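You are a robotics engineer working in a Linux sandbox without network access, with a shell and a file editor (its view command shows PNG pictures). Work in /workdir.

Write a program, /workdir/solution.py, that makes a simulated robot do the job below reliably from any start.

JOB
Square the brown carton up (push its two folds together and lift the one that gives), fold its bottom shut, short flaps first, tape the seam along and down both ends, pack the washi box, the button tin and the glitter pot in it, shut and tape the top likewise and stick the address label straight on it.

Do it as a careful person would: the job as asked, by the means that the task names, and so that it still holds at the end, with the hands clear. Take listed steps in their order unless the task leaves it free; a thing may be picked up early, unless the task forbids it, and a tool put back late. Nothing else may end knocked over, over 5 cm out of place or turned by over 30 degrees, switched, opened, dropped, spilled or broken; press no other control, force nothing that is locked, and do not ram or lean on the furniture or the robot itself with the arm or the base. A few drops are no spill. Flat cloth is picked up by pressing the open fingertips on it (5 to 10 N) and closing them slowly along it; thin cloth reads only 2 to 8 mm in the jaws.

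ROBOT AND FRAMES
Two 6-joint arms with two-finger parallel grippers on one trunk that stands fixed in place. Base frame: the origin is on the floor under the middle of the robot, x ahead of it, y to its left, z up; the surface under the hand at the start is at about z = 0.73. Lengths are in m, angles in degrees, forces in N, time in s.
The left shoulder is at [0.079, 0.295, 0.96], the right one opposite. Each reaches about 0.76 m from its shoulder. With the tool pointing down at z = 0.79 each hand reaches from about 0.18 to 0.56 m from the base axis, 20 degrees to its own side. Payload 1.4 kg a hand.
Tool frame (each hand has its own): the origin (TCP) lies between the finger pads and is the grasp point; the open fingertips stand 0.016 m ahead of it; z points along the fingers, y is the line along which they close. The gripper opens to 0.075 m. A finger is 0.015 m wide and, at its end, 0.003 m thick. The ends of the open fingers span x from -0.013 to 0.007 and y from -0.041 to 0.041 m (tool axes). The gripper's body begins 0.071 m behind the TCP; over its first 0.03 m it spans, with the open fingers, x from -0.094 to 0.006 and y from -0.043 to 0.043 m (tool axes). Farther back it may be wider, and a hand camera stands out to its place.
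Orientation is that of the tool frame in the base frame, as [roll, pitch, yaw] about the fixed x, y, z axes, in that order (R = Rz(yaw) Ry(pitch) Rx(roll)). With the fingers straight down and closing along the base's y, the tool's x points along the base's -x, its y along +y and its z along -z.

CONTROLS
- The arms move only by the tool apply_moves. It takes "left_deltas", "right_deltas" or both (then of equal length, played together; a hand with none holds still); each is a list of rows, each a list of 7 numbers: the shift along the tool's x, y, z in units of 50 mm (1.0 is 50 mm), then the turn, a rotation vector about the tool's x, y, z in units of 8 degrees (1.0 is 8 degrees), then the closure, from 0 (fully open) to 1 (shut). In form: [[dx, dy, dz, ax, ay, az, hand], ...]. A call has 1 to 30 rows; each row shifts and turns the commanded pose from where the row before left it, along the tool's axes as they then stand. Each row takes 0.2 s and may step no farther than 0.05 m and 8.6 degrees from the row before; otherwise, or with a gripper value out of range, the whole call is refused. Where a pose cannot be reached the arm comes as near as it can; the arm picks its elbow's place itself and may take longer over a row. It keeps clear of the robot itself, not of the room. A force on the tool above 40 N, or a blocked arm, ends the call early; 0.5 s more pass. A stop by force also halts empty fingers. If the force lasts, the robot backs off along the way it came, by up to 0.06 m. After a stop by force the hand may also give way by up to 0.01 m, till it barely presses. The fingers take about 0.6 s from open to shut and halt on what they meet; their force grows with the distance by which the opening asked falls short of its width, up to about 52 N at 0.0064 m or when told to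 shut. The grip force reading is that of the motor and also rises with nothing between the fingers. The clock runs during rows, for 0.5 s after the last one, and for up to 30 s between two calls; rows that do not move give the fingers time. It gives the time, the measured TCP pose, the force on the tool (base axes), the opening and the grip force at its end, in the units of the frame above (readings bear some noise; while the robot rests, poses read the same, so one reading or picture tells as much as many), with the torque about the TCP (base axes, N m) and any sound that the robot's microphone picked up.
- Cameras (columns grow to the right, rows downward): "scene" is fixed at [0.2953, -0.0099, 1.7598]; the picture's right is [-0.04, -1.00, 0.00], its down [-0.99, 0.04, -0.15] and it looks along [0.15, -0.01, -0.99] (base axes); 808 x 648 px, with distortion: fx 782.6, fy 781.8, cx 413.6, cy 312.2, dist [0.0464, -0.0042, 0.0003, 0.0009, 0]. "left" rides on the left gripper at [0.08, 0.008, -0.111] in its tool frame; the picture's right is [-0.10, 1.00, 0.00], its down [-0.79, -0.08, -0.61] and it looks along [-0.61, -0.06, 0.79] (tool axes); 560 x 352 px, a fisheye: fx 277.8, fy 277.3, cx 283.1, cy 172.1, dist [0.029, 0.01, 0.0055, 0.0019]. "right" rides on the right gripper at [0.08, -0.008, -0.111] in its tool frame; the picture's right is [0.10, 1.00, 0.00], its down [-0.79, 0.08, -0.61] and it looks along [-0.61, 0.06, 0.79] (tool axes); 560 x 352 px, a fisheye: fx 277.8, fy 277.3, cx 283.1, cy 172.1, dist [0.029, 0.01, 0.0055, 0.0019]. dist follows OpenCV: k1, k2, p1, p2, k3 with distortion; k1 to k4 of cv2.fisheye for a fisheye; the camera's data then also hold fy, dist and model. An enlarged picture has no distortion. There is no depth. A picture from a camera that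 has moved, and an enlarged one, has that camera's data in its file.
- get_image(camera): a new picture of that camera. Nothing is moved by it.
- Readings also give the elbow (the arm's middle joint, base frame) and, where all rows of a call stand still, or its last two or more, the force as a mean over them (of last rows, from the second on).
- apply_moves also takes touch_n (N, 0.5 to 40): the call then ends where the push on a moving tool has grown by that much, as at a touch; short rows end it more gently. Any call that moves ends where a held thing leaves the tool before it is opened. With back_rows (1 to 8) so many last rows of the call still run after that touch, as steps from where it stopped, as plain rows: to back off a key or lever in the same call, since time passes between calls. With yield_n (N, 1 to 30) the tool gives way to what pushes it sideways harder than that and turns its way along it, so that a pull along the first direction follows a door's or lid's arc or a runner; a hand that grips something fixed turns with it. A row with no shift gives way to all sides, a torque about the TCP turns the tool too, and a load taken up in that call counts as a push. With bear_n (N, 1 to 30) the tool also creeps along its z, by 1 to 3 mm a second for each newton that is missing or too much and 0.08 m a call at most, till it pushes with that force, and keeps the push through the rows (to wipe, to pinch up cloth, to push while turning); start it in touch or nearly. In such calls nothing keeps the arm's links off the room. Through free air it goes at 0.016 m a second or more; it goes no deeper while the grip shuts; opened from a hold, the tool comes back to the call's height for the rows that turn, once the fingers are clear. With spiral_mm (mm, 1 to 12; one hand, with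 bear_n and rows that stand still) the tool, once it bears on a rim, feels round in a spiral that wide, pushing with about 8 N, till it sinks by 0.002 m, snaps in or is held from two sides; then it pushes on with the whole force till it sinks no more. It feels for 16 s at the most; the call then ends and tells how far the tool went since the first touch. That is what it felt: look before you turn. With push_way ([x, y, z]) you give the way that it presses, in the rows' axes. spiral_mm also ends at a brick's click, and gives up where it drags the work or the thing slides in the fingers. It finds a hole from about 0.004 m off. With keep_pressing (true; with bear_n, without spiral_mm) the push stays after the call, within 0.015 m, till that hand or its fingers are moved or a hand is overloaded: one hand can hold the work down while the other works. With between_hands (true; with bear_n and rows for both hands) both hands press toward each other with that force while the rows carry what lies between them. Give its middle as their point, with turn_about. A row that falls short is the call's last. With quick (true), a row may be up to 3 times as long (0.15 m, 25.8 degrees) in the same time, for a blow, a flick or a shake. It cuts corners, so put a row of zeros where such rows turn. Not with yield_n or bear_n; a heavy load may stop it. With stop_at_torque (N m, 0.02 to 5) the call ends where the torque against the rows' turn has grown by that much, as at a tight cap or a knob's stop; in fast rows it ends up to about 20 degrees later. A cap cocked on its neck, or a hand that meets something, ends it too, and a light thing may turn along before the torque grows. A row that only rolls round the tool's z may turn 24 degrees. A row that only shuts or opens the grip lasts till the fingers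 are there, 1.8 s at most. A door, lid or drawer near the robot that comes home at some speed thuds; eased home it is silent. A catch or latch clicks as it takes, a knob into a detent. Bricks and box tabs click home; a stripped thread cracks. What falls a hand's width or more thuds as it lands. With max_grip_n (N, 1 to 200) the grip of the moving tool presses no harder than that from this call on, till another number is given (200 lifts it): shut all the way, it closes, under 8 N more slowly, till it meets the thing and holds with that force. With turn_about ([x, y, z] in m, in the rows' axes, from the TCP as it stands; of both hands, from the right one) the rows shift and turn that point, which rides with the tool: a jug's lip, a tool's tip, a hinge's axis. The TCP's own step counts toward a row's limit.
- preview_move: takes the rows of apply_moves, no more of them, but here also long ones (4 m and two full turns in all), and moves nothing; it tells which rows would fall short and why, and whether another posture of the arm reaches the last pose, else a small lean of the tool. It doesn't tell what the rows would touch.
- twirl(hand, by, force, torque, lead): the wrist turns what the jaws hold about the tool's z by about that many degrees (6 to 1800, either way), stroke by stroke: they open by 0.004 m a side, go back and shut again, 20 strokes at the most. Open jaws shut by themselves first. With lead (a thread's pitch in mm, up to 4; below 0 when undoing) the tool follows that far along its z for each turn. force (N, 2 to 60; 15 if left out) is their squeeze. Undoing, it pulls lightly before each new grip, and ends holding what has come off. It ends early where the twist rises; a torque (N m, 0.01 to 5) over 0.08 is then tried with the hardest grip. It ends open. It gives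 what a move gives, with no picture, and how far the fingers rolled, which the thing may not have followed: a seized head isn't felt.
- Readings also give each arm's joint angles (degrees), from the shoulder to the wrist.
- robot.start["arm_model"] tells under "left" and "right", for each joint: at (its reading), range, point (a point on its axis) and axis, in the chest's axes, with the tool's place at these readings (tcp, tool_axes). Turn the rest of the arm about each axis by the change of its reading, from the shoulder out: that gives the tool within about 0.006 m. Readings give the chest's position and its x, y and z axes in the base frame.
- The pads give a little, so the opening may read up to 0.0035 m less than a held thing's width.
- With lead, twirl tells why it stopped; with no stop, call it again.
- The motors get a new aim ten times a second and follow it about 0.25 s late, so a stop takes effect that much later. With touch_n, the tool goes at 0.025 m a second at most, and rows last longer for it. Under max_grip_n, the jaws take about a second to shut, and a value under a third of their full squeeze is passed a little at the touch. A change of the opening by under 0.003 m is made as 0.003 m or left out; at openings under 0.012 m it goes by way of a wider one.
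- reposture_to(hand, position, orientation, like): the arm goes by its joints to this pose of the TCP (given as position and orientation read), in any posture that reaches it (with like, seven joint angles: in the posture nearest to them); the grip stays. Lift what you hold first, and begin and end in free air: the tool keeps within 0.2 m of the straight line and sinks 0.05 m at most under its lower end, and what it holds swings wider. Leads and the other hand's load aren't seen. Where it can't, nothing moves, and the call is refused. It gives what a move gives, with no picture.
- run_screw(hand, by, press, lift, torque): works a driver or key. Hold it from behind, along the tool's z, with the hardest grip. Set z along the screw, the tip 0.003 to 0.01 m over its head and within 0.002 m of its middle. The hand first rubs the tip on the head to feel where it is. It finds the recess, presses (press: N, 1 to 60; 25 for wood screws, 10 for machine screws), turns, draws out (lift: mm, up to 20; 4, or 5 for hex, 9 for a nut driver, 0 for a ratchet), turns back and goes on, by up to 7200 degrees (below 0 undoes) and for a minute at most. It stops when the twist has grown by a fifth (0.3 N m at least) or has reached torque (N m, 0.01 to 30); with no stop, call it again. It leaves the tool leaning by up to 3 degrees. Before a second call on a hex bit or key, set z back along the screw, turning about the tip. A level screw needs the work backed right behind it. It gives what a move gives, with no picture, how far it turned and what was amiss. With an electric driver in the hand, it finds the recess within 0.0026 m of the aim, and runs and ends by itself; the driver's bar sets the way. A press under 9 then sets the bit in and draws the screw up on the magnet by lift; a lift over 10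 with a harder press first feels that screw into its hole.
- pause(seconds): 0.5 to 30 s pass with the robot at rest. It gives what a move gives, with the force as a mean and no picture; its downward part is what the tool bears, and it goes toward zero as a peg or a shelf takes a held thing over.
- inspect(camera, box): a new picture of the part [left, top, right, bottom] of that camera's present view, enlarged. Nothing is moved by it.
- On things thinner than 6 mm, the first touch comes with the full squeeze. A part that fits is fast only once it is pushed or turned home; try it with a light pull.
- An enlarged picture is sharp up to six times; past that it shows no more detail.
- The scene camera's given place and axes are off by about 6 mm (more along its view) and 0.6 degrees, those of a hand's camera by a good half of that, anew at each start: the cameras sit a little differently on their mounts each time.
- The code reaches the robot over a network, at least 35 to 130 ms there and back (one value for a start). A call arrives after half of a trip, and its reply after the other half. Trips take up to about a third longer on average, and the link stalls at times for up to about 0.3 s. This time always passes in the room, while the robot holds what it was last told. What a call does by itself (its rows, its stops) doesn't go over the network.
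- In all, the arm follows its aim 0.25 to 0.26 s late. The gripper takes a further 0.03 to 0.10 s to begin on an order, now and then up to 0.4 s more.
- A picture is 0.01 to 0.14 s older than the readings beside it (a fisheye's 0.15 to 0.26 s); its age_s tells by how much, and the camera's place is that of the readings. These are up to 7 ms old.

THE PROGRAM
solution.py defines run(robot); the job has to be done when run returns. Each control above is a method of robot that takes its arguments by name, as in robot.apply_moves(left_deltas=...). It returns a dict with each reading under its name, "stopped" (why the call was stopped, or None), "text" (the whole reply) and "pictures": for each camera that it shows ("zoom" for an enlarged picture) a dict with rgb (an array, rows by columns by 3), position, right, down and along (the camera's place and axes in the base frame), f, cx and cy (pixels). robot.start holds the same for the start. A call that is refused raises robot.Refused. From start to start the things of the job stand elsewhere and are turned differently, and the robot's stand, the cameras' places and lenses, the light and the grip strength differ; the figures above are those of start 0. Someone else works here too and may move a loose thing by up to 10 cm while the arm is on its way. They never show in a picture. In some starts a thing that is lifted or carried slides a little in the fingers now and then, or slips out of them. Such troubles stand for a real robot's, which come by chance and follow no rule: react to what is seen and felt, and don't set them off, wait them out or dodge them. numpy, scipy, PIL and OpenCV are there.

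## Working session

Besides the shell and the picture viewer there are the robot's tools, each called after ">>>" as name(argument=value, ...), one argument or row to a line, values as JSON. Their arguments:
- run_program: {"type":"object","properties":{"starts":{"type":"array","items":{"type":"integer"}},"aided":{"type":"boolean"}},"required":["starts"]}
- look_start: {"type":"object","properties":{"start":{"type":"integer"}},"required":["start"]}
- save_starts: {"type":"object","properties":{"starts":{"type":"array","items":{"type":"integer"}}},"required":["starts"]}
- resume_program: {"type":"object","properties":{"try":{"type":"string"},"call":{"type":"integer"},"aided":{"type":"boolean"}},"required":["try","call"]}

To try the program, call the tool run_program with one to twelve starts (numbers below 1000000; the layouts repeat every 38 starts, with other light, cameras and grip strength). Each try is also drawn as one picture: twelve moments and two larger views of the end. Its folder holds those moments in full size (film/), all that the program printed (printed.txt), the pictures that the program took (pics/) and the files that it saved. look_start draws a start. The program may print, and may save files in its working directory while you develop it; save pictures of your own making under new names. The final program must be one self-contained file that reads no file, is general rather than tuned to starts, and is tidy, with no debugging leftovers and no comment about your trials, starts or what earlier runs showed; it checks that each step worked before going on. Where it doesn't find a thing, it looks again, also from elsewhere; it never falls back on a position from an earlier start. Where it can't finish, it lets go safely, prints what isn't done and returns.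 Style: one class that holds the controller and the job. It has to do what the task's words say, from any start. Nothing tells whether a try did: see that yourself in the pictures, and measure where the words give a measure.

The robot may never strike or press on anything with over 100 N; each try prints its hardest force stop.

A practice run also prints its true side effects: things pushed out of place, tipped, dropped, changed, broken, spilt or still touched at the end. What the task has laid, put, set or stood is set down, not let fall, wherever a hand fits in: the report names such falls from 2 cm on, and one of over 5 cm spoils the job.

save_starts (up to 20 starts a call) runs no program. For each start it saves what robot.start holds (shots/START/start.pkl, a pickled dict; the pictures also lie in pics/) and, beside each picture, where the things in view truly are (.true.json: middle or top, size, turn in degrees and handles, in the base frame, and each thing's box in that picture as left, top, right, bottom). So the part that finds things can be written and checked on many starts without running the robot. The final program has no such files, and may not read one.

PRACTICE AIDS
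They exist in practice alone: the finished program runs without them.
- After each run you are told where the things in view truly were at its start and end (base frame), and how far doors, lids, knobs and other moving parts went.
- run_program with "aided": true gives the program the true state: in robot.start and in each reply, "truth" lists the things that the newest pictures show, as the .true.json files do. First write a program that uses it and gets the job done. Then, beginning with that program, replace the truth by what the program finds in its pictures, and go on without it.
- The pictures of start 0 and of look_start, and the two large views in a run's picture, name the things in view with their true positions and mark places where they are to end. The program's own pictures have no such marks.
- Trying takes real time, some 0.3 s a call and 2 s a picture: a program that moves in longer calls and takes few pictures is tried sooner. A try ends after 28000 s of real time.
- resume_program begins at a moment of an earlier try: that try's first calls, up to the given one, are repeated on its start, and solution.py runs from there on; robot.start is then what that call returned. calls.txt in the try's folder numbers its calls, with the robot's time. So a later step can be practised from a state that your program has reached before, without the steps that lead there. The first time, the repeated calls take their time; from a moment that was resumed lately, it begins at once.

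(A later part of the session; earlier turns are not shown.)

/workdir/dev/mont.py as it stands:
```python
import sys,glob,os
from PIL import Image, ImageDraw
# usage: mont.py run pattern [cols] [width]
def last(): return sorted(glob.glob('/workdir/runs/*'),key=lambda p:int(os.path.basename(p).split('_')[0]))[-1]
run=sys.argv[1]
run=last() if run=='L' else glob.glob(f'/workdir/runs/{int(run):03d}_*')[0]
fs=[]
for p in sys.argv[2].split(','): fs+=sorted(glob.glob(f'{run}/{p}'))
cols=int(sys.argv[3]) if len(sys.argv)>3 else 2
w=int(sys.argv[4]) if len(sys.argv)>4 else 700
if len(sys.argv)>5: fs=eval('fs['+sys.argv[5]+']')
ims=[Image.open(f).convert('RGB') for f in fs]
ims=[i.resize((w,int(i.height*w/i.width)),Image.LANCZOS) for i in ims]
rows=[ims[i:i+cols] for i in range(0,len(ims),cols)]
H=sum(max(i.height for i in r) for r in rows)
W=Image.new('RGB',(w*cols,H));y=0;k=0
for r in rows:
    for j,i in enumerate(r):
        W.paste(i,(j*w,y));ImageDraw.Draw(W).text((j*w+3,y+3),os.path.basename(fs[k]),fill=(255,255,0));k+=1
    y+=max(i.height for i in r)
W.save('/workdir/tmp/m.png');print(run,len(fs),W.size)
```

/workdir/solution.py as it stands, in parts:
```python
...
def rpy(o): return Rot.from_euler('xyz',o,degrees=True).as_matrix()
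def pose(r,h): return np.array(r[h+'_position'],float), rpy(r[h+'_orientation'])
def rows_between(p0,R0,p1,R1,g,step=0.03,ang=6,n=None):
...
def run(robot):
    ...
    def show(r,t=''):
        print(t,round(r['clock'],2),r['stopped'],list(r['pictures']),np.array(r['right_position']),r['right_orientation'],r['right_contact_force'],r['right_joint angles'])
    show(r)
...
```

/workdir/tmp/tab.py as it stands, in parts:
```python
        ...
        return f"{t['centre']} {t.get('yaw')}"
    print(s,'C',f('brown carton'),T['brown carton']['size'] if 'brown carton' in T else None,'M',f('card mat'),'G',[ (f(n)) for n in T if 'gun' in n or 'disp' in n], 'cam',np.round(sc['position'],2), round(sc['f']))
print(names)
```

View /workdir/tmp/m.png

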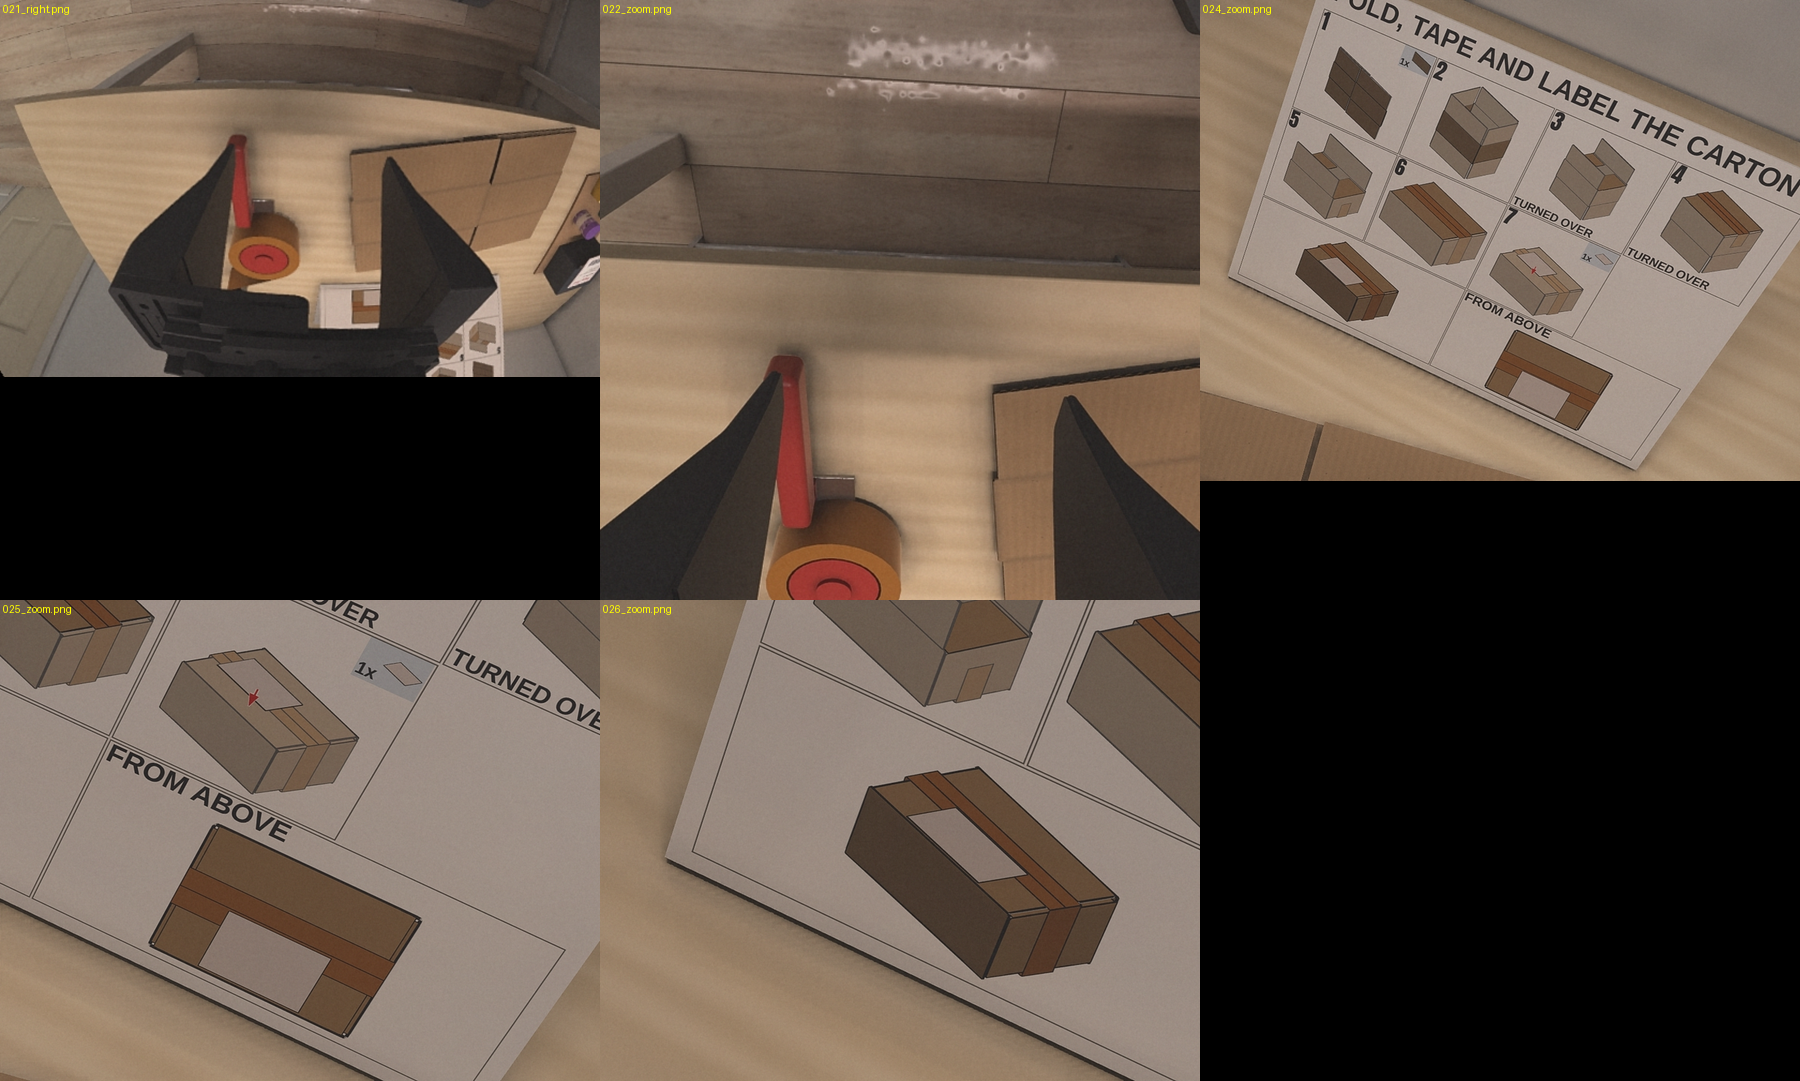

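```bash
cd /workdir; cat > dev/kin.py <<'E'
import numpy as np
from scipy.spatial.transform import Rotation as Rot
np.set_printoptions(precision=4,suppress=True,linewidth=200)
X,Y,Z=np.eye(3)
def unit(v):
    v=np.asarray(v,float); return v/np.linalg.norm(v)
def rot(axis,deg):
    a=np.radians(deg);x,y,z=unit(axis);K=np.array([[0,-z,y],[z,0,-x],[-y,x,0]])
    return np.eye(3)+np.sin(a)*K+(1-np.cos(a))*K@K
def rpy(o): return Rot.from_euler('xyz',o,degrees=True).as_matrix()
def rotvec(R): return Rot.from_matrix(R).as_rotvec(degrees=True)
DOWN=np.diag([-1.,1,-1])
def frame(z,x=None,y=None):
    z=unit(z)
    if x is not None:
        x=unit(x-z*np.dot(x,z));y=np.cross(z,x)
    else:
        y=unit(y-z*np.dot(y,z));x=np.cross(y,z)
    return np.column_stack([x,y,z])
class Arm:
    def __init__(s,model,chest=(0,0,0.96)):
        k=[0,1,3,4,5,6]
        s.q0=np.array(model['at'])[k];s.lim=np.array(model['range'])[k]
        s.pt=np.array(model['point'])[k]+chest;s.ax=np.array([unit(model['axis'][i]) for i in k])
        s.tcp=np.array(model['tcp'])+chest
        u,_,v=np.linalg.svd(np.array(model['tool_axes']).T);s.R0=u@v
    def fk(s,q,full=False):
        R=np.eye(3);t=np.zeros(3);P=[];A=[]
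        for i in range(6):
            P.append(R@s.pt[i]+t);A.append(R@s.ax[i])
            Q=rot(s.ax[i],q[i]-s.q0[i]);t=t+R@(s.pt[i]-Q@s.pt[i]);R=R@Q
        if full: return R@s.tcp+t,R@s.R0,np.array(P),np.array(A)
        return R@s.tcp+t,R@s.R0
    def ik(s,p,R,q=None,it=40):
        q=(s.q0 if q is None else np.array(q,float)).copy()
        for _ in range(it):
            p1,R1,P,A=s.fk(q,True)
            e=np.r_[p-p1,0.2*np.radians(rotvec(R@R1.T))]
            if np.linalg.norm(e)<2e-4: break
            J=np.vstack([np.cross(A,p1-P).T,0.2*A.T])
            d=np.degrees(J.T@np.linalg.solve(J@J.T+1e-4*np.eye(6),e))
            d*=min(1,25/max(1e-9,abs(d).max()))
            q=np.clip(q+d,s.lim[:,0],s.lim[:,1])
        return q,np.linalg.norm(e)
    def margin(s,q): return np.minimum(q-s.lim[:,0],s.lim[:,1]-q).min()
E
cat > dev/lib1.py <<'E'
import pickle, json
class Bot:
    def __init__(s,robot):
        s.robot=robot;s.r=robot.start;s.f=open('log.txt','w');s.n=0
        s.cmd={h:s.pose(h) for h in('left','right')}
        s.g={h:(0.0 if s.r[h+'_opening']>0.07 else 1.0) for h in s.cmd}
        s.truth={}
        s.take(s.r)
    def log(s,*a):
        print(*a,file=s.f,flush=True)
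    def take(s,r):
        if 'left_position' in r: s.r=r
        for t in r.get('truth',[]): s.truth[t['name']]=t
        return r
    def pose(s,h): return np.array(s.r[h+'_position'],float),rpy(s.r[h+'_orientation'])
    def rows(s,h,pts):
        p,R=s.cmd[h];out=[]
        for p1,R1,g in pts:
            out.append([float(v) for v in(*(R.T@(p1-p)/0.05),*(rotvec(R.T@R1)/8),g)]);p,R=p1,R1
        return out
    def path(s,left=None,right=None,step=0.025,ang=6,tag='',**kw):
        W={h:w for h,w in(('left',left),('right',right)) if w is not None}
        pts={h:[] for h in W};cur={h:(*s.cmd[h],s.g[h]) for h in W}
        for i in range(max(len(w) for w in W.values())):
            nxt={}
            for h,w in W.items():
                t=w[min(i,len(w)-1)]
                nxt[h]=(cur[h][0] if t[0] is None else np.array(t[0],float),cur[h][1] if len(t)<2 or t[1] is None else t[1],cur[h][2] if len(t)<3 else t[2])
            n=max(1,*[int(np.ceil(max(np.linalg.norm(nxt[h][0]-cur[h][0])/step,np.linalg.norm(rotvec(cur[h][1].T@nxt[h][1]))/ang)-1e-6)) for h in W])
            for h in W:
                rv=rotvec(cur[h][1].T@nxt[h][1])
                for k in range(1,n+1):
                    pts[h].append((cur[h][0]+(nxt[h][0]-cur[h][0])*k/n,cur[h][1]@Rot.from_rotvec(rv*k/n,degrees=True).as_matrix(),nxt[h][2]))
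            cur=nxt
        for i in range(0,len(pts[h]),30):
            r=s.take(s.robot.apply_moves(**{h+'_deltas':s.rows(h,pts[h][i:i+30]) for h in W},**kw));s.n+=1
            for h in W:
                p,R,g=pts[h][i:i+30][-1];s.cmd[h]=(p,R);s.g[h]=g
            if r['stopped'] or 'bear_n' in kw or 'yield_n' in kw:
                for h in W: s.cmd[h]=s.pose(h)
                if r['stopped']: break
        s.show(tag,W)
        return r
    def go(s,left=None,right=None,**kw):
        return s.path(None if left is None else [left],None if right is None else [right],**kw)
    def grip(s,h,g,**kw):
        return s.go(**{h:(None,None,g)},**kw)
    def show(s,tag='',hands=('left','right')):
        r=s.r
        for h in hands:
            p,R=s.pose(h)
            s.log(f"{s.n:3d} {r['clock']:.1f} {tag} {h[0]} p",p,'e',np.round((p-s.cmd[h][0])*1000,0),np.round(rotvec(R@s.cmd[h][1].T),1),'F',r[h+'_contact_force'],'o',r[h+'_opening'],'q',[round(v) for i,v in enumerate(r[h+'_joint angles']) if i!=2],r['stopped'] or '',*[f'{k}:{v}' for k,v in r.items() if k not in KNOWN and not k.startswith(('left_','right_','chest')) and 'allow' not in k])
    def pic(s,cam='scene'):
        s.n+=1
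        return s.take(s.robot.get_image(camera=cam))['pictures'][cam]
    def zoom(s,box,cam='scene'):
        s.n+=1
        return s.take(s.robot.inspect(camera=cam,box=[int(v) for v in box]))['pictures']['zoom']
    def zoom_at(s,p,size):
        c=SC[0];d=np.array(p)-c['position'];z=d@c['along'];u=c['cx']+c['f']*(d@c['right'])/z;v=c['cy']+c['f']*(d@c['down'])/z;w=c['f']*size/z/2
        return s.zoom([max(0,u-w),max(0,v-w*.8),min(808,u+w),min(648,v+w*.8)])
    def angles(s,tag=''):
        s.log('   ',tag,{k[13:].replace(' flap','').replace('bottom','B').replace('top','T'):t['now'] for k,t in s.truth.items() if 'now' in t},[(s.truth[k]['centre'],s.truth[k].get('yaw'),s.truth[k].get('tilt')) for k in('brown carton','red tape gun') if k in s.truth])
KNOWN={'stopped','text','clock','truth','pictures','arm_model'}
SC=[]
def begin(robot):
    b=Bot(robot)
    SC.append(robot.start['pictures']['scene'] if 'scene' in robot.start.get('pictures',{}) else b.pic())
    return b
E
cat > dev/mk.sh <<'E'
#!/bin/bash
cd /workdir; cat dev/kin.py dev/lib1.py - > solution.py; python3 -m py_compile solution.py
E
cat > dev/lg <<'E'
#!/bin/bash
cd /workdir; d=$(ls -d runs/* | sort -V | tail -1); echo $d; f=$(find $d -name log.txt); cut -c1-${2:-260} $f | tail -${1:-60}
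E
chmod +x dev/mk.sh dev/lg; dev/mk.sh <<'E'
def run(robot):
    b=begin(robot)
    b.go(left=([0.3,0.45,0.95],DOWN),right=([0.45,-0.1,1.1],rot(Y,-90)@DOWN))
    R=rot(Y,-90)@DOWN
    b.zoom_at([0.38,-0.1,1.1],0.35)
    b.go(right=(None,R@rot(Z,90)))
    b.zoom_at([0.38,-0.1,1.1],0.35)
    b.grip('right',1)
    b.go(right=(None,R))
    b.zoom_at([0.38,-0.1,1.1],0.35)
    b.pic('right')
    b.go(right=([0.42,-0.5,0.92],DOWN,0))
    b.pic('right')
    b.log(b.truth.get('red tape gun'))
    b.go(right=([0.3,-0.3,0.95],rot(Z,-60)@DOWN,0))
    b.pic('right')
    b.zoom_at([0.5,-0.5,0.76],0.3)
    b.log(b.truth.get('red tape gun'))
E
```

```text
(no output)
```

>>> run_program(
  starts=[33],
  aided=true,
)

```text
start 33: the program ran to its end; ended at 20 s after 13 calls; force stops 0; side effects: none; picture: runs/006_start33/film.png
truly, at the start (base frame, m): brown carton middle [0.482, -0.089, 0.732], turned -76.0 degrees; washi box middle [0.673, 0.277, 0.75], turned 117.0 degrees; brown carton inside top [0.441, -0.099, 0.813], turned -76.0 degrees; button tin middle [0.622, 0.196, 0.752], turned 130.0 degrees; glitter pot middle [0.577, 0.274, 0.761], turned 120.0 degrees; address label middle [0.498, 0.177, 0.811], turned 120.0 degrees; label feeder middle [0.476, 0.164, 0.773], turned 120.0 degrees; brown carton left bottom flap middle [0.392, -0.081, 0.738], turned to 0.0 degrees (shut 90.0, open 0.0); card mat middle [0.561, 0.213, 0.733], turned 120.0 degrees; brown carton front bottom flap middle [0.396, -0.111, 0.732], turned to 0.0 degrees (shut 90.0, open 0.0); brown carton left wall middle [0.474, -0.06, 0.738], turned to 2.0 degrees (shut 90.0, open 0.0); brown carton back bottom flap middle [0.435, -0.266, 0.741], turned to 0.0 degrees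 (shut 90.0, open 0.0); brown carton left top flap middle [0.556, -0.039, 0.738], turned to 0.0 degrees (shut 90.0, open 0.0); brown carton back wall middle [0.521, -0.244, 0.741], turned to 178.0 degrees (shut 90.0, open 0.0); brown carton front top flap middle [0.568, -0.067, 0.732], turned to 0.0 degrees (shut 90.0, open 0.0)
truly, at the end (base frame, m): brown carton middle [0.482, -0.089, 0.732], turned -76.0 degrees; washi box middle [0.673, 0.277, 0.75], turned 117.0 degrees; brown carton inside top [0.441, -0.099, 0.813], turned -76.0 degrees; button tin middle [0.622, 0.196, 0.752], turned 130.0 degrees; glitter pot middle [0.577, 0.274, 0.761], turned 120.0 degrees; address label middle [0.498, 0.177, 0.811], turned 120.0 degrees; brown carton back bottom flap middle [0.435, -0.266, 0.741], turned to 0.0 degrees (shut 90.0, open 0.0); brown carton front bottom flap middle [0.396, -0.111, 0.732], turned to 0.0 degrees (shut 90.0, open 0.0); brown carton back wall middle [0.521, -0.244, 0.741], turned to 178.0 degrees (shut 90.0, open 0.0); brown carton left bottom flap middle [0.392, -0.081, 0.738], turned to 0.0 degrees (shut 90.0, open 0.0); red tape gun middle [0.519, -0.495, 0.759], turned -1.0 degrees; brown carton left wall middle [0.474, -0.06, 0.738], turned to 2.0 degrees (shut 90.0, open 0.0); label feeder middle [0.476, 0.164, 0.773], turned 120.0 degrees; brown carton back top flap middle [0.608, -0.222, 0.741], turned to 0.0 degrees (shut 90.0, open 0.0); card mat middle [0.561, 0.213, 0.733], turned 120.0 degrees; brown carton front top flap middle [0.568, -0.067, 0.732], turned to 0.0 degrees (shut 90.0, open 0.0)
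truly, parts that move: brown carton left bottom flap turns from 90 (shut) to 0 (open) degrees: 0 at the start, 0 to 0 on the way, 0 at the end; brown carton front bottom flap turns from 90 (shut) to 0 (open) degrees: 0 at the start, 0 to 0 on the way, 0 at the end; brown carton left wall turns from 90 (shut) to 0 (open) degrees: 2 at the start, 2 to 2 on the way, 2 at the end; brown carton back bottom flap turns from 90 (shut) to 0 (open) degrees: 0 at the start, 0 to 0 on the way, 0 at the end; brown carton left top flap turns from 90 (shut) to 0 (open) degrees: 0 at the start, 0 to 0 on the way, 0 at the end; brown carton back wall turns from 90 (shut) to 0 (open) degrees: 178 at the start, 178 to 178 on the way, 178 at the end; brown carton front top flap turns from 90 (shut) to 0 (open) degrees: 0 at the start, 0 to 0 on the way, 0 at the end; brown carton back top flap turns from 90 (shut) to 0 (open) degrees: 0 at the start, 0 to 0 on the way, 0 at the end
```

```bash
cd /workdir; dev/lg 30 600; python3 dev/mont.py L 'pics/0*.png' 3 660 3:
```

```text
runs/006_start33
  1 3.8  l p [0.3006 0.4499 0.9504] e [ 1. -0.  0.] [0.9 0.  1.1] F [-2.7, -2.6, -0.7] o 0.075 q [-28, 11, 99, 69, 91, -26] 
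  1 3.8  r p [ 0.4475 -0.0997  1.0911] e [-3.  0. -9.] [-0.4  2.3  0.1] F [0.2, 0.4, 2.3] o 0.075 q [42, -8, 129, -28, 132, 2] 
  3 7.5  r p [ 0.45   -0.1018  1.0964] e [ 0. -2. -4.] [-2.1  0.6 -0.4] F [0.3, 0.3, 2.5] o 0.075 q [35, -10, 142, -41, 125, 88] 
  5 8.8  r p [ 0.4507 -0.1019  1.0988] e [ 1. -2. -1.] [-0.6  0.2 -0.3] F [-1.3, 0.0, -0.4] o 0.0 q [35, -9, 142, -42, 125, 90] 
  6 12.4  r p [ 0.45   -0.0979  1.102 ] e [0. 2. 2.] [ 2.2 -0.4  0.6] F [-1.9, -3.0, -2.1] o 0.0 q [42, -8, 129, -32, 131, 2] 
  9 16.8  r p [ 0.427  -0.4983  0.9215] e [7. 2. 1.] [-0.2 -2.1 -0.9] F [-6.1, 2.6, -2.2] o 0.075 q [-26, 42, 60, 76, 89, -25] 
{'name': 'red tape gun', 'centre': [0.519, -0.495, 0.759], 'size': [0.307, 0.125, 0.058], 'yaw': -1.0, 'tilt': 0, 'foot_top_z': [0.73, 0.788], 'handles': [[0.425, -0.511, 0.759]]}
 11 19.5  r p [ 0.302  -0.3014  0.9497] e [ 2. -1. -0.] [ 0.5 -0.2  2. ] F [2.3, -0.7, 1.4] o 0.075 q [-9, 0, 112, 68, 90, 49] 
{'name': 'red tape gun', 'centre': [0.519, -0.495, 0.759], 'size': [0.307, 0.125, 0.058], 'yaw': -1.0, 'tilt': 0, 'foot_top_z': [0.73, 0.788], 'handles': [[0.425, -0.511, 0.759]]}
/workdir/runs/006_start33 7 (1980, 1472)
```

View /workdir/tmp/m.png

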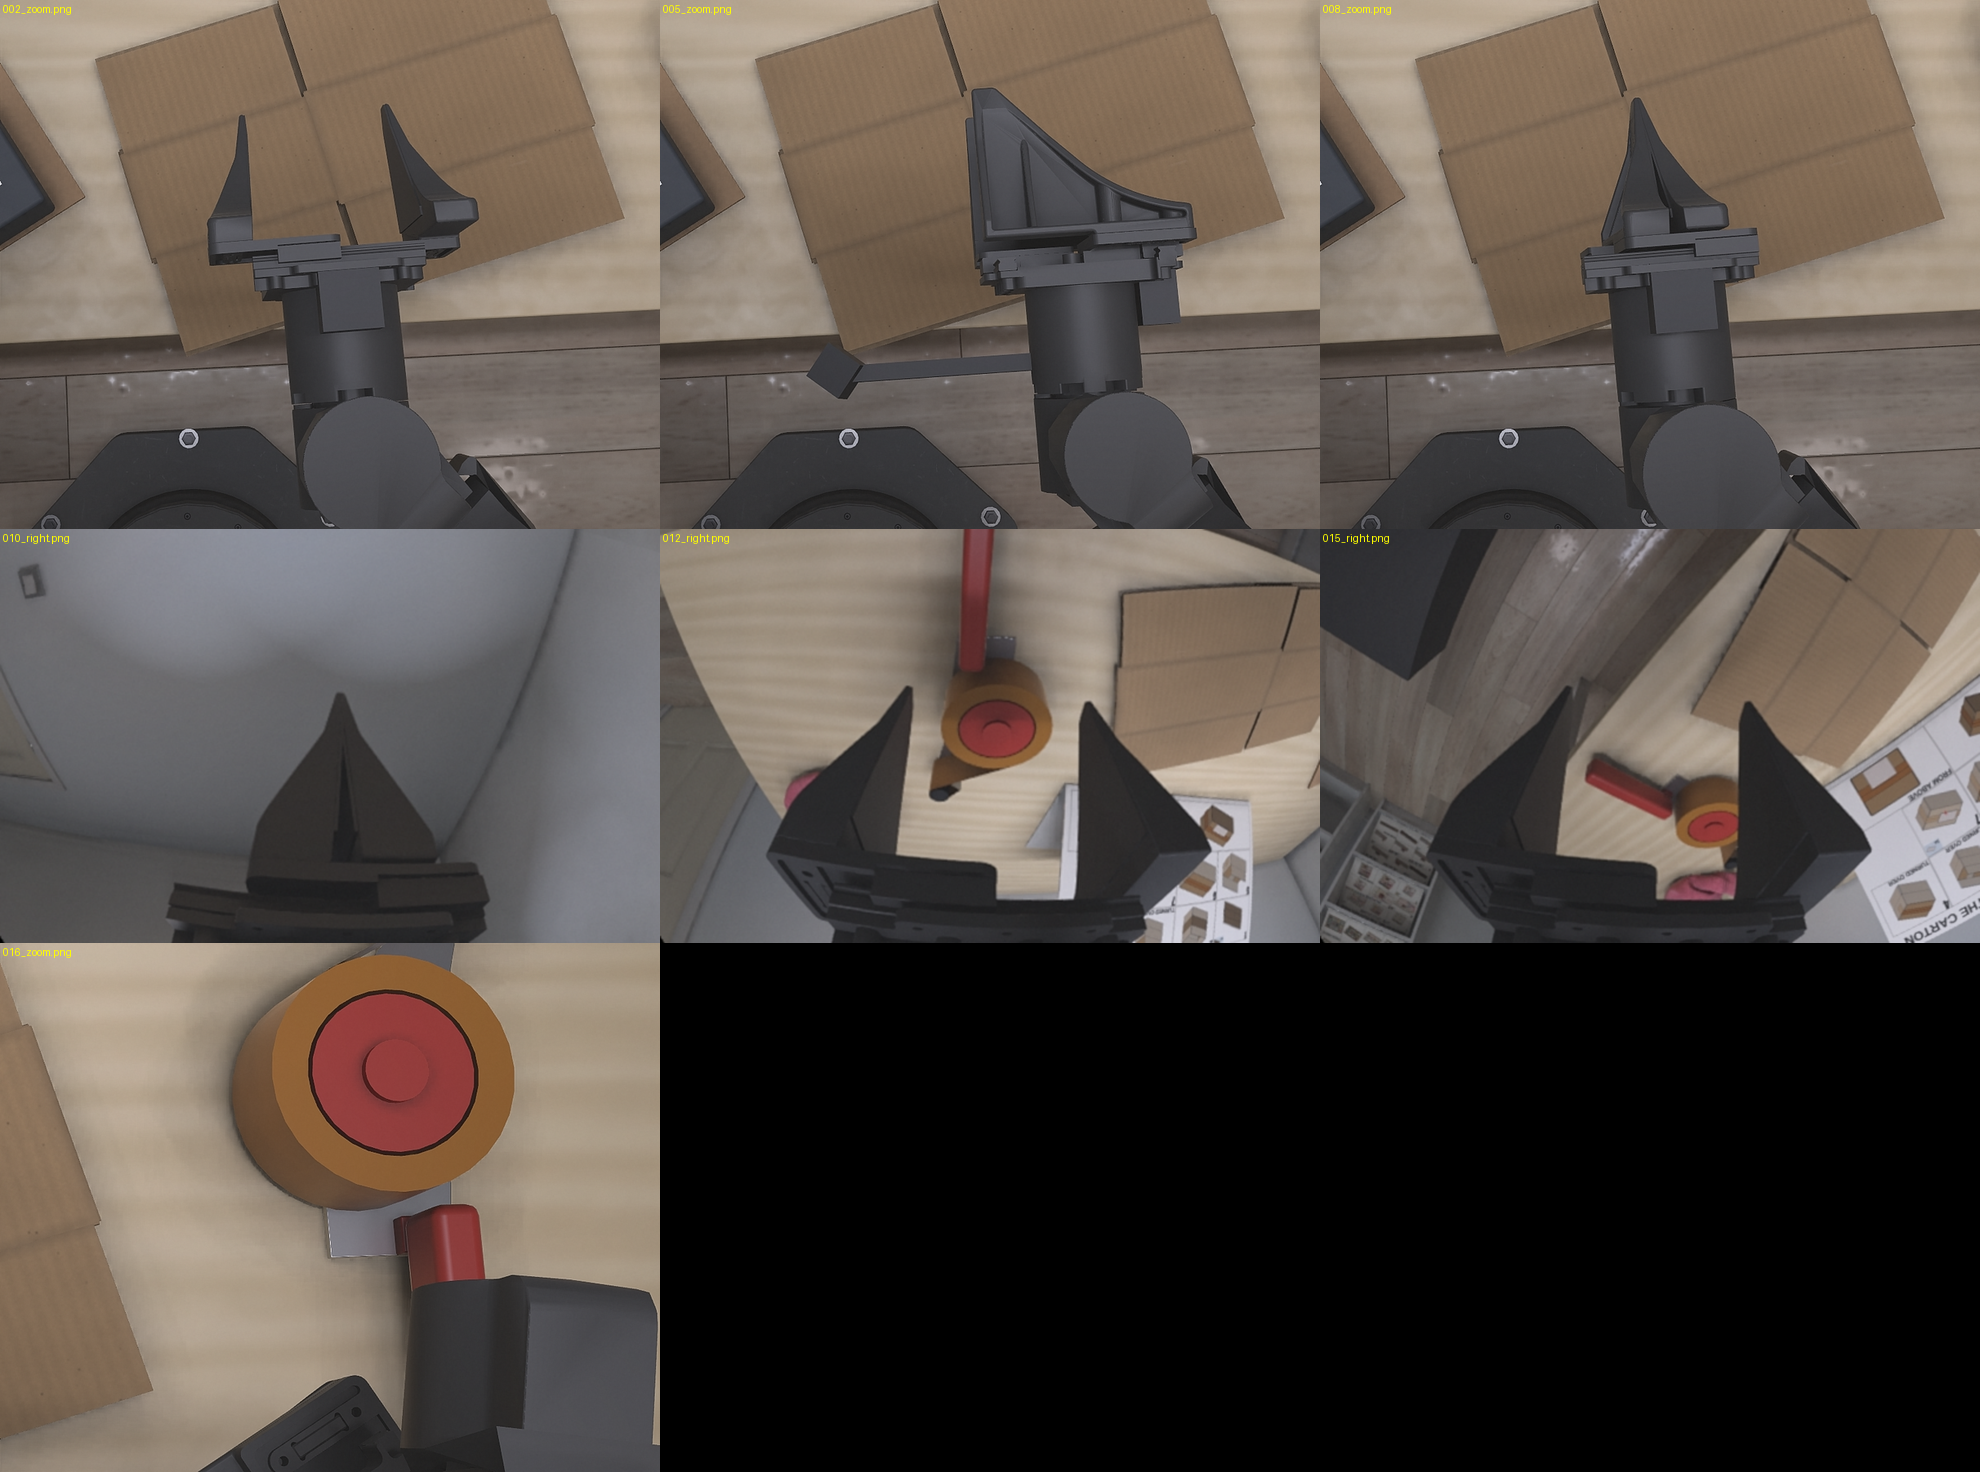

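```bash
cd /workdir; cat > dev/cam.py <<'E'
import json,numpy as np,cv2
from PIL import Image
def load(f):
    c=json.load(open(f.replace('.png','.json')));c={k:(np.array(v) if isinstance(v,list) else v) for k,v in c.items()}
    c['rgb']=np.array(Image.open(f).convert('RGB'));return c
def project(c,P):
    d=np.asarray(P,float)-c['position'];x,y,z=d@c['right'],d@c['down'],d@c['along']
    k=c.get('dist')
    if c.get('model')=='fisheye':
        r=np.hypot(x,y)+1e-12;t=np.arctan2(r,z);s=t*(1+k[0]*t**2+k[1]*t**4+k[2]*t**6+k[3]*t**8)/r;a,b=x*s,y*s
    else:
        a,b=x/z,y/z
        if k is not None:
            r=a*a+b*b;s=1+k[0]*r+k[1]*r*r+k[4]*r**3
            a,b=a*s+2*k[2]*a*b+k[3]*(r+2*a*a),b*s+k[2]*(r+2*b*b)+2*k[3]*a*b
    return np.stack([c['cx']+c['f']*a,c['cy']+c.get('fy',c['f'])*b],-1)
def ortho(c,o,u,v,ur,vr,res):
    U,V=np.meshgrid(np.arange(ur[0],ur[1],res),np.arange(vr[1],vr[0],-res))
    m=project(c,np.array(o)+U[...,None]*np.array(u)+V[...,None]*np.array(v)).astype(np.float32)
    return cv2.remap(c['rgb'],m[...,0],m[...,1],cv2.INTER_LINEAR)
def grid(im,ur,vr,res,g=0.02):
    im=im.copy()
    for u in np.arange(np.ceil(ur[0]/g)*g,ur[1],g):
        x=int(round((u-ur[0])/res));im[:,x]=im[:,x]//2+[0,120,120];cv2.putText(im,f'{u*1000:.0f}',(x+1,10),0,0.35,(0,0,255))
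    for v in np.arange(np.ceil(vr[0]/g)*g+1e-6,vr[1],g):
        y=min(im.shape[0]-1,int(round((vr[1]-v)/res)));im[y]=im[y]//2+[0,120,120];cv2.putText(im,f'{v*1000:.0f}',(0,y-1),0,0.35,(0,0,255))
    return im
E
python3 - <<'E'
import sys;sys.path.insert(0,'dev')
from cam import *
c=load('runs/004_start30/pics/002_zoom.png')
ur=(0.30,0.70);vr=(-0.60,-0.40)
ims=[grid(ortho(c,[0,0,z],[1,0,0],[0,1,0],ur,vr,0.0003),ur,vr,0.0003) for z in (0.783,)]
Image.fromarray(np.vstack(ims)).save('tmp/m.png')
E
```

```text
(no output)
```

View /workdir/tmp/m.png

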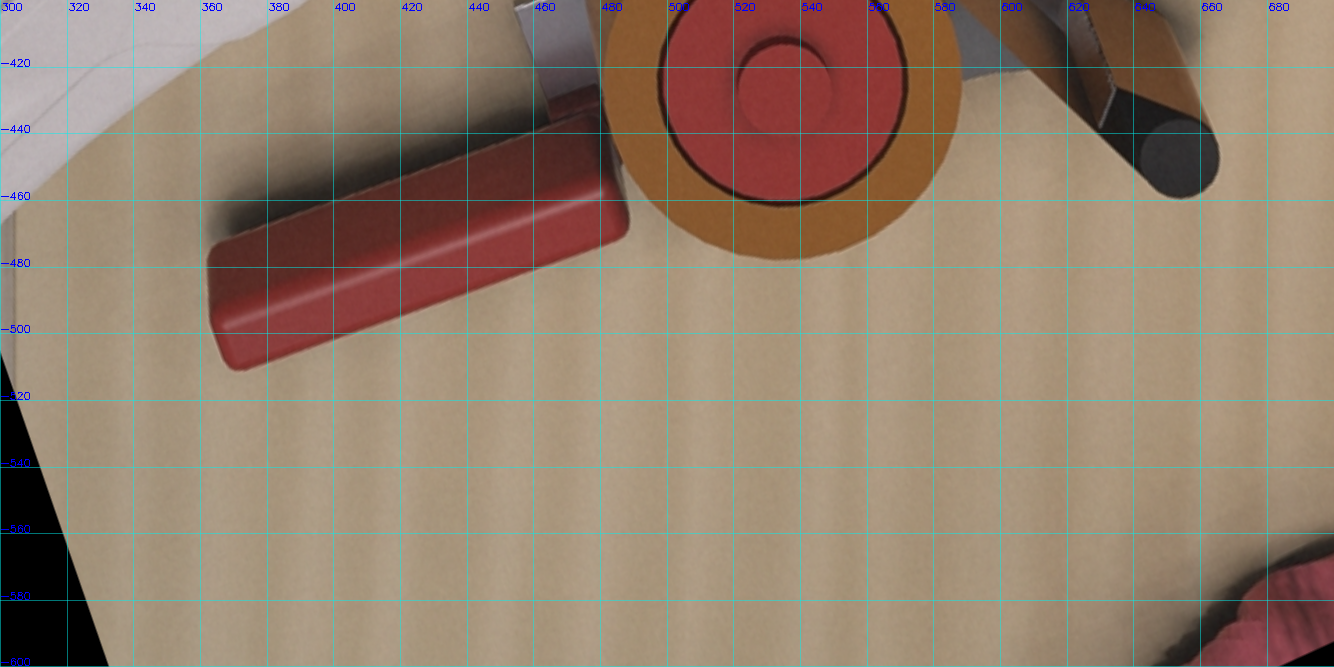

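```bash
cd /workdir; cat > dev/aik.py <<'E'
import sys;sys.path.insert(0,'/workdir/dev')
from kin import *
import pickle
M=pickle.load(open('/workdir/shots/0/start.pkl','rb'))['arm_model']
ARM={h:Arm(M[h]) for h in M}
if __name__=='__main__':
    for h in ARM:
        a=ARM[h]
        for q in ([0,0,90,0,90,0],):
            p,R,P,A=a.fk(np.array(q,float),True);print(h,p,'\n',R,'\n',P,'\n',A)
E
python3 dev/aik.py
```

```text
left [0.5653 0.3    1.2399] 
 [[-0.      0.      1.    ]
 [ 0.0001  1.     -0.    ]
 [-1.      0.0001 -0.    ]] 
 [[0.06   0.3    0.9191]
 [0.08   0.3    0.96  ]
 [0.08   0.2999 1.224 ]
 [0.3251 0.3    1.284 ]
 [0.399  0.3    1.3234]
 [0.4344 0.3    1.284 ]] 
 [[ 0.      0.     -1.    ]
 [ 0.0001  1.      0.    ]
 [ 0.0001  1.     -0.    ]
 [ 0.0001  1.      0.    ]
 [ 0.     -0.      1.    ]
 [-1.      0.0001  0.    ]]
right [ 0.5654 -0.2999  1.24  ] 
 [[-0. -0.  1.]
 [ 0.  1.  0.]
 [-1.  0. -0.]] 
 [[ 0.06   -0.3     0.9191]
 [ 0.08   -0.3     0.96  ]
 [ 0.08   -0.3     1.224 ]
 [ 0.325  -0.3     1.284 ]
 [ 0.399  -0.3     1.3234]
 [ 0.4343 -0.3     1.2839]] 
 [[ 0.      0.      1.    ]
 [-0.0001  1.      0.    ]
 [-0.0001  1.     -0.    ]
 [-0.0001  1.     -0.    ]
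 [-0.     -0.0001 -1.    ]
 [ 1.     -0.     -0.    ]]
```

```bash
cd /workdir; cat >> dev/kin.py <<'E'
LIM=np.array([[-148,173],[-88,118],[2,175],[-88,88],[2,178],[-118,118]],float)
def joints(hand,p,R):
    """Joint angles for a tool pose, and the stretch of the arm (over 1: out of reach)."""
    m=1 if hand=='right' else -1
    w=p-0.1664*R[:,2]-0.044*R[:,0]-[0.06,-0.3*m,0.96]
    az=np.arctan2(w[1],w[0]);c,s=np.cos(az),np.sin(az)
    A=np.array([[c,s,0],[-s,c,0],[0,0,1]])@R
    pitch=np.arctan2(-A[2,2],A[0,2]);yaw=np.arcsin(np.clip(A[1,2],-1,1))
    r,h=np.hypot(w[0],w[1])-0.02-0.074*np.cos(pitch),w[2]+0.074*np.sin(pitch)
    a,b,d=0.264,0.25224,np.hypot(r,h)
    q2=np.pi/2-np.arctan2(h,r)-np.arccos(np.clip((a*a+d*d-b*b)/(2*a*d),-1,1))
    q3=np.pi-np.arccos(np.clip((a*a+b*b-d*d)/(2*a*b),-1,1))+0.24018
    up=np.array([np.sin(pitch),0,np.cos(pitch)])
    q6=np.arctan2(-up@A[:,1]*-1,-up@A[:,0])
    q=np.degrees([az*m,q2,q3,pitch-q2-q3+np.pi/2,np.pi/2-m*yaw,m*q6])
    return q,d/(a+b)
def margin(hand,p,R):
    q,st=joints(hand,np.asarray(p,float),R)
    return min(np.minimum(q-LIM[:,0],LIM[:,1]-q).min(),(1-st)*500)
E
python3 - <<'E'
import sys;sys.path.insert(0,'dev')
from aik import *
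for h in ARM:
    for q in ([20,10,100,40,60,30],[-20,40,60,-40,130,-80]):
        p,R=ARM[h].fk(np.array(q,float));print(q,joints(h,p,R))
E
```

```text
[20, 10, 100, 40, 60, 30] (array([ 19.9991,   9.9893, 100.0095,  40.0073,  59.9999,  29.9892]), np.float64(0.7300410169028558))
[-20, 40, 60, -40, 130, -80] (array([-19.9916,  39.9889,  60.0402, -40.0283, 130.005 , -80.0062]), np.float64(0.919594804699134))
[20, 10, 100, 40, 60, 30] (array([20.0001,  9.9984, 99.9921, 40.0136, 60.0008, 29.9968]), np.float64(0.7301448790492111))
[-20, 40, 60, -40, 130, -80] (array([-19.9829,  40.0308,  59.9828, -40.0196, 130.0166, -80.0067]), np.float64(0.9197913110445669))
```

```bash
cd /workdir; cat > tmp/s1.py <<'E'
import sys;sys.path.insert(0,'dev')
from kin import *
ROLLER=np.array([0.231,-0.034,0])
def tool(roller,s,phi,beta,rev,ug=0.02):
    f=np.radians(phi);u=-np.cos(f)*Z-np.sin(f)*s;v=-np.cos(f)*s+np.sin(f)*Z;G=np.column_stack([u,v,np.cross(u,v)])
    Rg=rot(Y,-beta)@(rot(Z,180) if rev else np.eye(3))@DOWN
    return roller+G@(np.array([ug,0,0])-ROLLER),G@Rg
import itertools
for hand in ['right']:
  for rev in (0,1):
    for beta in (-30,0,30,50,70,90):
        res=[]
        for psi in range(0,360,15):
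            s=rot(Z,psi)@X
            for cx,cy in itertools.product((0.42,0.47,0.52),(-0.3,-0.2,-0.1,0)):
                out=[]
                for top in (0.826,0.906):
                    c=np.array([cx,cy,top])
                    rng=[]
                    for pos in (c-0.122*s-0.04*Z,c+0.012*Z,c+0.122*s-0.04*Z):
                        rng.append([phi for phi in range(-90,91,10) if margin(hand,*tool(pos,s,phi,beta,rev))>3])
                    out.append(rng)
                if all(all(r) for r in out) :
                    sc=min(max(-80,-max(o[0][0] for o in out))+0,60)+min(min(o[2][-1] for o in out),70)
                    if all(any(-30<=p<=40 for p in o[1]) for o in out): res.append((sc,psi,cx,cy,[[(r[0],r[-1]) for r in o] for o in out]))
        res.sort(reverse=True)
        print('rev',rev,'beta',beta,len(res))
        seen=set()
        for r in res:
            if r[1] in seen: continue
            seen.add(r[1]);print('   ',r)
            if len(seen)>=3: break
E
time python3 tmp/s1.py
```

```text
rev 0 beta -30 0
rev 0 beta 0 0
rev 0 beta 30 46
    (60, 165, 0.42, -0.2, [[(0, 60), (-10, 50), (-40, 90)], [(10, 70), (0, 60), (-20, 90)]])
    (60, 150, 0.42, -0.3, [[(0, 60), (-10, 50), (-40, 90)], [(10, 70), (0, 60), (-20, 90)]])
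    (60, 45, 0.42, -0.2, [[(-90, 40), (-40, 10), (-50, 10)], [(-90, 20), (-50, 0), (-60, 0)]])
rev 0 beta 50 63
    (60, 165, 0.42, -0.2, [[(0, 60), (0, 50), (-30, 90)], [(10, 70), (10, 70), (-10, 90)]])
    (60, 150, 0.42, -0.3, [[(0, 60), (0, 50), (-30, 90)], [(10, 60), (10, 60), (-10, 90)]])
    (50, 195, 0.42, -0.1, [[(20, 70), (10, 60), (-10, 90)], [(20, 80), (20, 70), (10, 90)]])
rev 0 beta 70 76
    (50, 180, 0.42, -0.1, [[(10, 70), (10, 40), (-10, 90)], [(20, 70), (20, 40), (0, 90)]])
    (50, 165, 0.47, -0.2, [[(10, 70), (10, 40), (-10, 90)], [(20, 70), (20, 70), (0, 90)]])
    (50, 150, 0.52, -0.3, [[(20, 70), (10, 60), (-10, 90)], [(20, 80), (20, 70), (90, 90)]])
rev 0 beta 90 90
    (50, 180, 0.42, -0.2, [[(20, 60), (10, 90), (0, 90)], [(20, 70), (30, 90), (20, 90)]])
    (50, 165, 0.42, -0.3, [[(10, 60), (10, 90), (0, 90)], [(20, 70), (30, 90), (20, 90)]])
    (40, 345, 0.47, -0.2, [[(-80, 0), (-80, -20), (-70, -20)], [(-70, -20), (-80, -30), (-80, -20)]])
rev 1 beta -30 1
    (-40, 90, 0.52, 0, [[(80, 90), (40, 90), (30, 40)], [(50, 90), (20, 90), (10, 40)]])
rev 1 beta 0 104
    (130, 135, 0.52, 0, [[(-60, 70), (-90, 90), (-90, 90)], [(-60, 90), (-90, 90), (-90, 90)]])
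    (130, 120, 0.52, 0, [[(-90, 80), (-90, 90), (-60, 90)], [(-90, 90), (-90, 90), (-80, 90)]])
    (130, 105, 0.52, -0.1, [[(-90, 70), (-60, 90), (-40, 90)], [(-90, 90), (-80, 90), (-60, 90)]])
rev 1 beta 30 130
    (130, 120, 0.42, -0.1, [[(-80, 80), (-90, 90), (-80, 80)], [(-80, 80), (-90, 90), (-80, 80)]])
    (130, 105, 0.52, -0.2, [[(-60, 80), (-90, 90), (-80, 90)], [(-90, 90), (-90, 90), (-90, 90)]])
    (130, 90, 0.52, -0.3, [[(-80, 80), (-90, 90), (-80, 90)], [(-90, 90), (-90, 90), (-80, 90)]])
rev 1 beta 50 145
    (70, 135, 0.42, -0.2, [[(-10, 70), (-20, 80), (-50, 70)], [(0, 80), (0, 80), (-40, 70)]])
    (70, 120, 0.42, -0.3, [[(-10, 70), (-20, 80), (-50, 70)], [(0, 80), (0, 80), (-40, 70)]])
    (70, 105, 0.42, -0.1, [[(-60, 70), (-80, 40), (-80, 20)], [(-60, 70), (-80, 20), (-80, 10)]])
rev 1 beta 70 119
    (50, 180, 0.42, -0.1, [[(20, 70), (10, 80), (-10, 80)], [(20, 80), (20, 80), (10, 80)]])
    (50, 165, 0.42, -0.1, [[(10, 80), (10, 80), (-10, 70)], [(20, 80), (20, 80), (0, 70)]])
    (50, 150, 0.47, -0.2, [[(20, 80), (10, 80), (-10, 80)], [(20, 80), (20, 80), (10, 70)]])
rev 1 beta 90 94
    (50, 210, 0.42, -0.2, [[(20, 60), (10, 90), (0, 90)], [(20, 70), (30, 90), (20, 90)]])
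    (50, 180, 0.42, -0.3, [[(20, 60), (10, 90), (0, 90)], [(20, 70), (30, 90), (20, 90)]])
    (40, 345, 0.52, -0.3, [[(-90, 0), (-50, -10), (-60, -20)], [(-90, -20), (-60, -20), (-70, -20)]])
real	0m30.722s
user	0m30.873s
sys	0m0.036s
```

```bash
cd /workdir; cat >> dev/lib1.py <<'E'
ROLLER=np.array([0.231,-0.034,0])
def grasp_R(beta,rev): return rot(Y,-beta)@(rot(Z,180) if rev else np.eye(3))@DOWN
def gun_tool(roller,s,phi,beta,rev,ug=0.03):
    f=np.radians(phi);u=-np.cos(f)*Z-np.sin(f)*s;v=-np.cos(f)*s+np.sin(f)*Z;G=np.column_stack([u,v,np.cross(u,v)])
    return roller+G@(np.array([ug,0,0])-ROLLER),G@grasp_R(beta,rev)
E
dev/mk.sh <<'E'
def run(robot):
    b=begin(robot)
    G=rot(Z,-1);h=np.array([0.425,-0.511,0.759]);R=G@grasp_R(35,0);p=h+G@[0.035,0,-0.004]
    b.path(left=[([0.3,0.3,1.0],DOWN)],right=[(p+[0,0,0.15],R),(p-R[:,2]*0.07,R,0.3)])
    b.pic('right')
    b.go(right=(p,R),step=0.015)
    b.pic('right')
    b.grip('right',1)
    b.pic('right');b.angles()
    b.go(right=(p+[0,0,0.1],R),step=0.015)
    b.pic('right');b.angles()
    b.log(robot.pause(seconds=2)['text'])
    s=rot(Z,165)@X
    b.go(right=(p+[-0.05,0.1,0.25],R))
    p1,R1=gun_tool(np.array([0.55,-0.25,0.82]),s,20,35,0)
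    b.log(joints('right',p1,R1))
    b.go(right=(p1,R1))
    b.pic('right');b.angles();b.pic()
E
```

```text
(no output)
```

>>> run_program(
  starts=[33],
  aided=true,
)

```text
start 33: the program ran to its end; ended at 20 s after 13 calls; force stops 0; side effects: swap gun is still touched; picture: runs/007_start33/film.png
truly, at the start (base frame, m): brown carton middle [0.482, -0.089, 0.732], turned -76.0 degrees; washi box middle [0.673, 0.277, 0.75], turned 117.0 degrees; brown carton inside top [0.441, -0.099, 0.813], turned -76.0 degrees; button tin middle [0.622, 0.196, 0.752], turned 130.0 degrees; glitter pot middle [0.577, 0.274, 0.761], turned 120.0 degrees; address label middle [0.498, 0.177, 0.811], turned 120.0 degrees; label feeder middle [0.476, 0.164, 0.773], turned 120.0 degrees; brown carton left bottom flap middle [0.392, -0.081, 0.738], turned to 0.0 degrees (shut 90.0, open 0.0); card mat middle [0.561, 0.213, 0.733], turned 120.0 degrees; brown carton front bottom flap middle [0.396, -0.111, 0.732], turned to 0.0 degrees (shut 90.0, open 0.0); brown carton left wall middle [0.474, -0.06, 0.738], turned to 2.0 degrees (shut 90.0, open 0.0); brown carton back bottom flap middle [0.435, -0.266, 0.741], turned to 0.0 degrees (shut 90.0, open 0.0); brown carton left top flap middle [0.556, -0.039, 0.738], turned to 0.0 degrees (shut 90.0, open 0.0); brown carton back wall middle [0.521, -0.244, 0.741], turned to 178.0 degrees (shut 90.0, open 0.0); brown carton front top flap middle [0.568, -0.067, 0.732], turned to 0.0 degrees (shut 90.0, open 0.0)
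truly, at the end (base frame, m): brown carton middle [0.482, -0.089, 0.732], turned -76.0 degrees; washi box middle [0.673, 0.277, 0.75], turned 117.0 degrees; brown carton inside top [0.441, -0.099, 0.813], turned -76.0 degrees; button tin middle [0.622, 0.196, 0.752], turned 130.0 degrees; glitter pot middle [0.577, 0.274, 0.761], turned 120.0 degrees; address label middle [0.498, 0.177, 0.811], turned 120.0 degrees; red tape gun middle [0.543, -0.263, 0.951], turned -24.0 degrees; brown carton back wall middle [0.521, -0.244, 0.741], turned to 178.0 degrees (shut 90.0, open 0.0); brown carton back bottom flap middle [0.435, -0.266, 0.741], turned to 0.0 degrees (shut 90.0, open 0.0); brown carton back top flap middle [0.608, -0.222, 0.741], turned to 0.0 degrees (shut 90.0, open 0.0); label feeder middle [0.476, 0.164, 0.773], turned 120.0 degrees; brown carton front bottom flap middle [0.396, -0.111, 0.732], turned to 0.0 degrees (shut 90.0, open 0.0); brown carton left wall middle [0.474, -0.06, 0.738], turned to 2.0 degrees (shut 90.0, open 0.0); brown carton front top flap middle [0.568, -0.067, 0.732], turned to 0.0 degrees (shut 90.0, open 0.0); brown carton left bottom flap middle [0.392, -0.081, 0.738], turned to 0.0 degrees (shut 90.0, open 0.0); brown carton left top flap middle [0.556, -0.039, 0.738], turned to 0.0 degrees (shut 90.0, open 0.0)
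truly, parts that move: brown carton left bottom flap turns from 90 (shut) to 0 (open) degrees: 0 at the start, 0 to 0 on the way, 0 at the end; brown carton front bottom flap turns from 90 (shut) to 0 (open) degrees: 0 at the start, 0 to 0 on the way, 0 at the end; brown carton left wall turns from 90 (shut) to 0 (open) degrees: 2 at the start, 2 to 2 on the way, 2 at the end; brown carton back bottom flap turns from 90 (shut) to 0 (open) degrees: 0 at the start, 0 to 0 on the way, 0 at the end; brown carton left top flap turns from 90 (shut) to 0 (open) degrees: 0 at the start, 0 to 0 on the way, 0 at the end; brown carton back wall turns from 90 (shut) to 0 (open) degrees: 178 at the start, 178 to 178 on the way, 178 at the end; brown carton front top flap turns from 90 (shut) to 0 (open) degrees: 0 at the start, 0 to 0 on the way, 0 at the end; brown carton back top flap turns from 90 (shut) to 0 (open) degrees: 0 at the start, 0 to 0 on the way, 0 at the end
```

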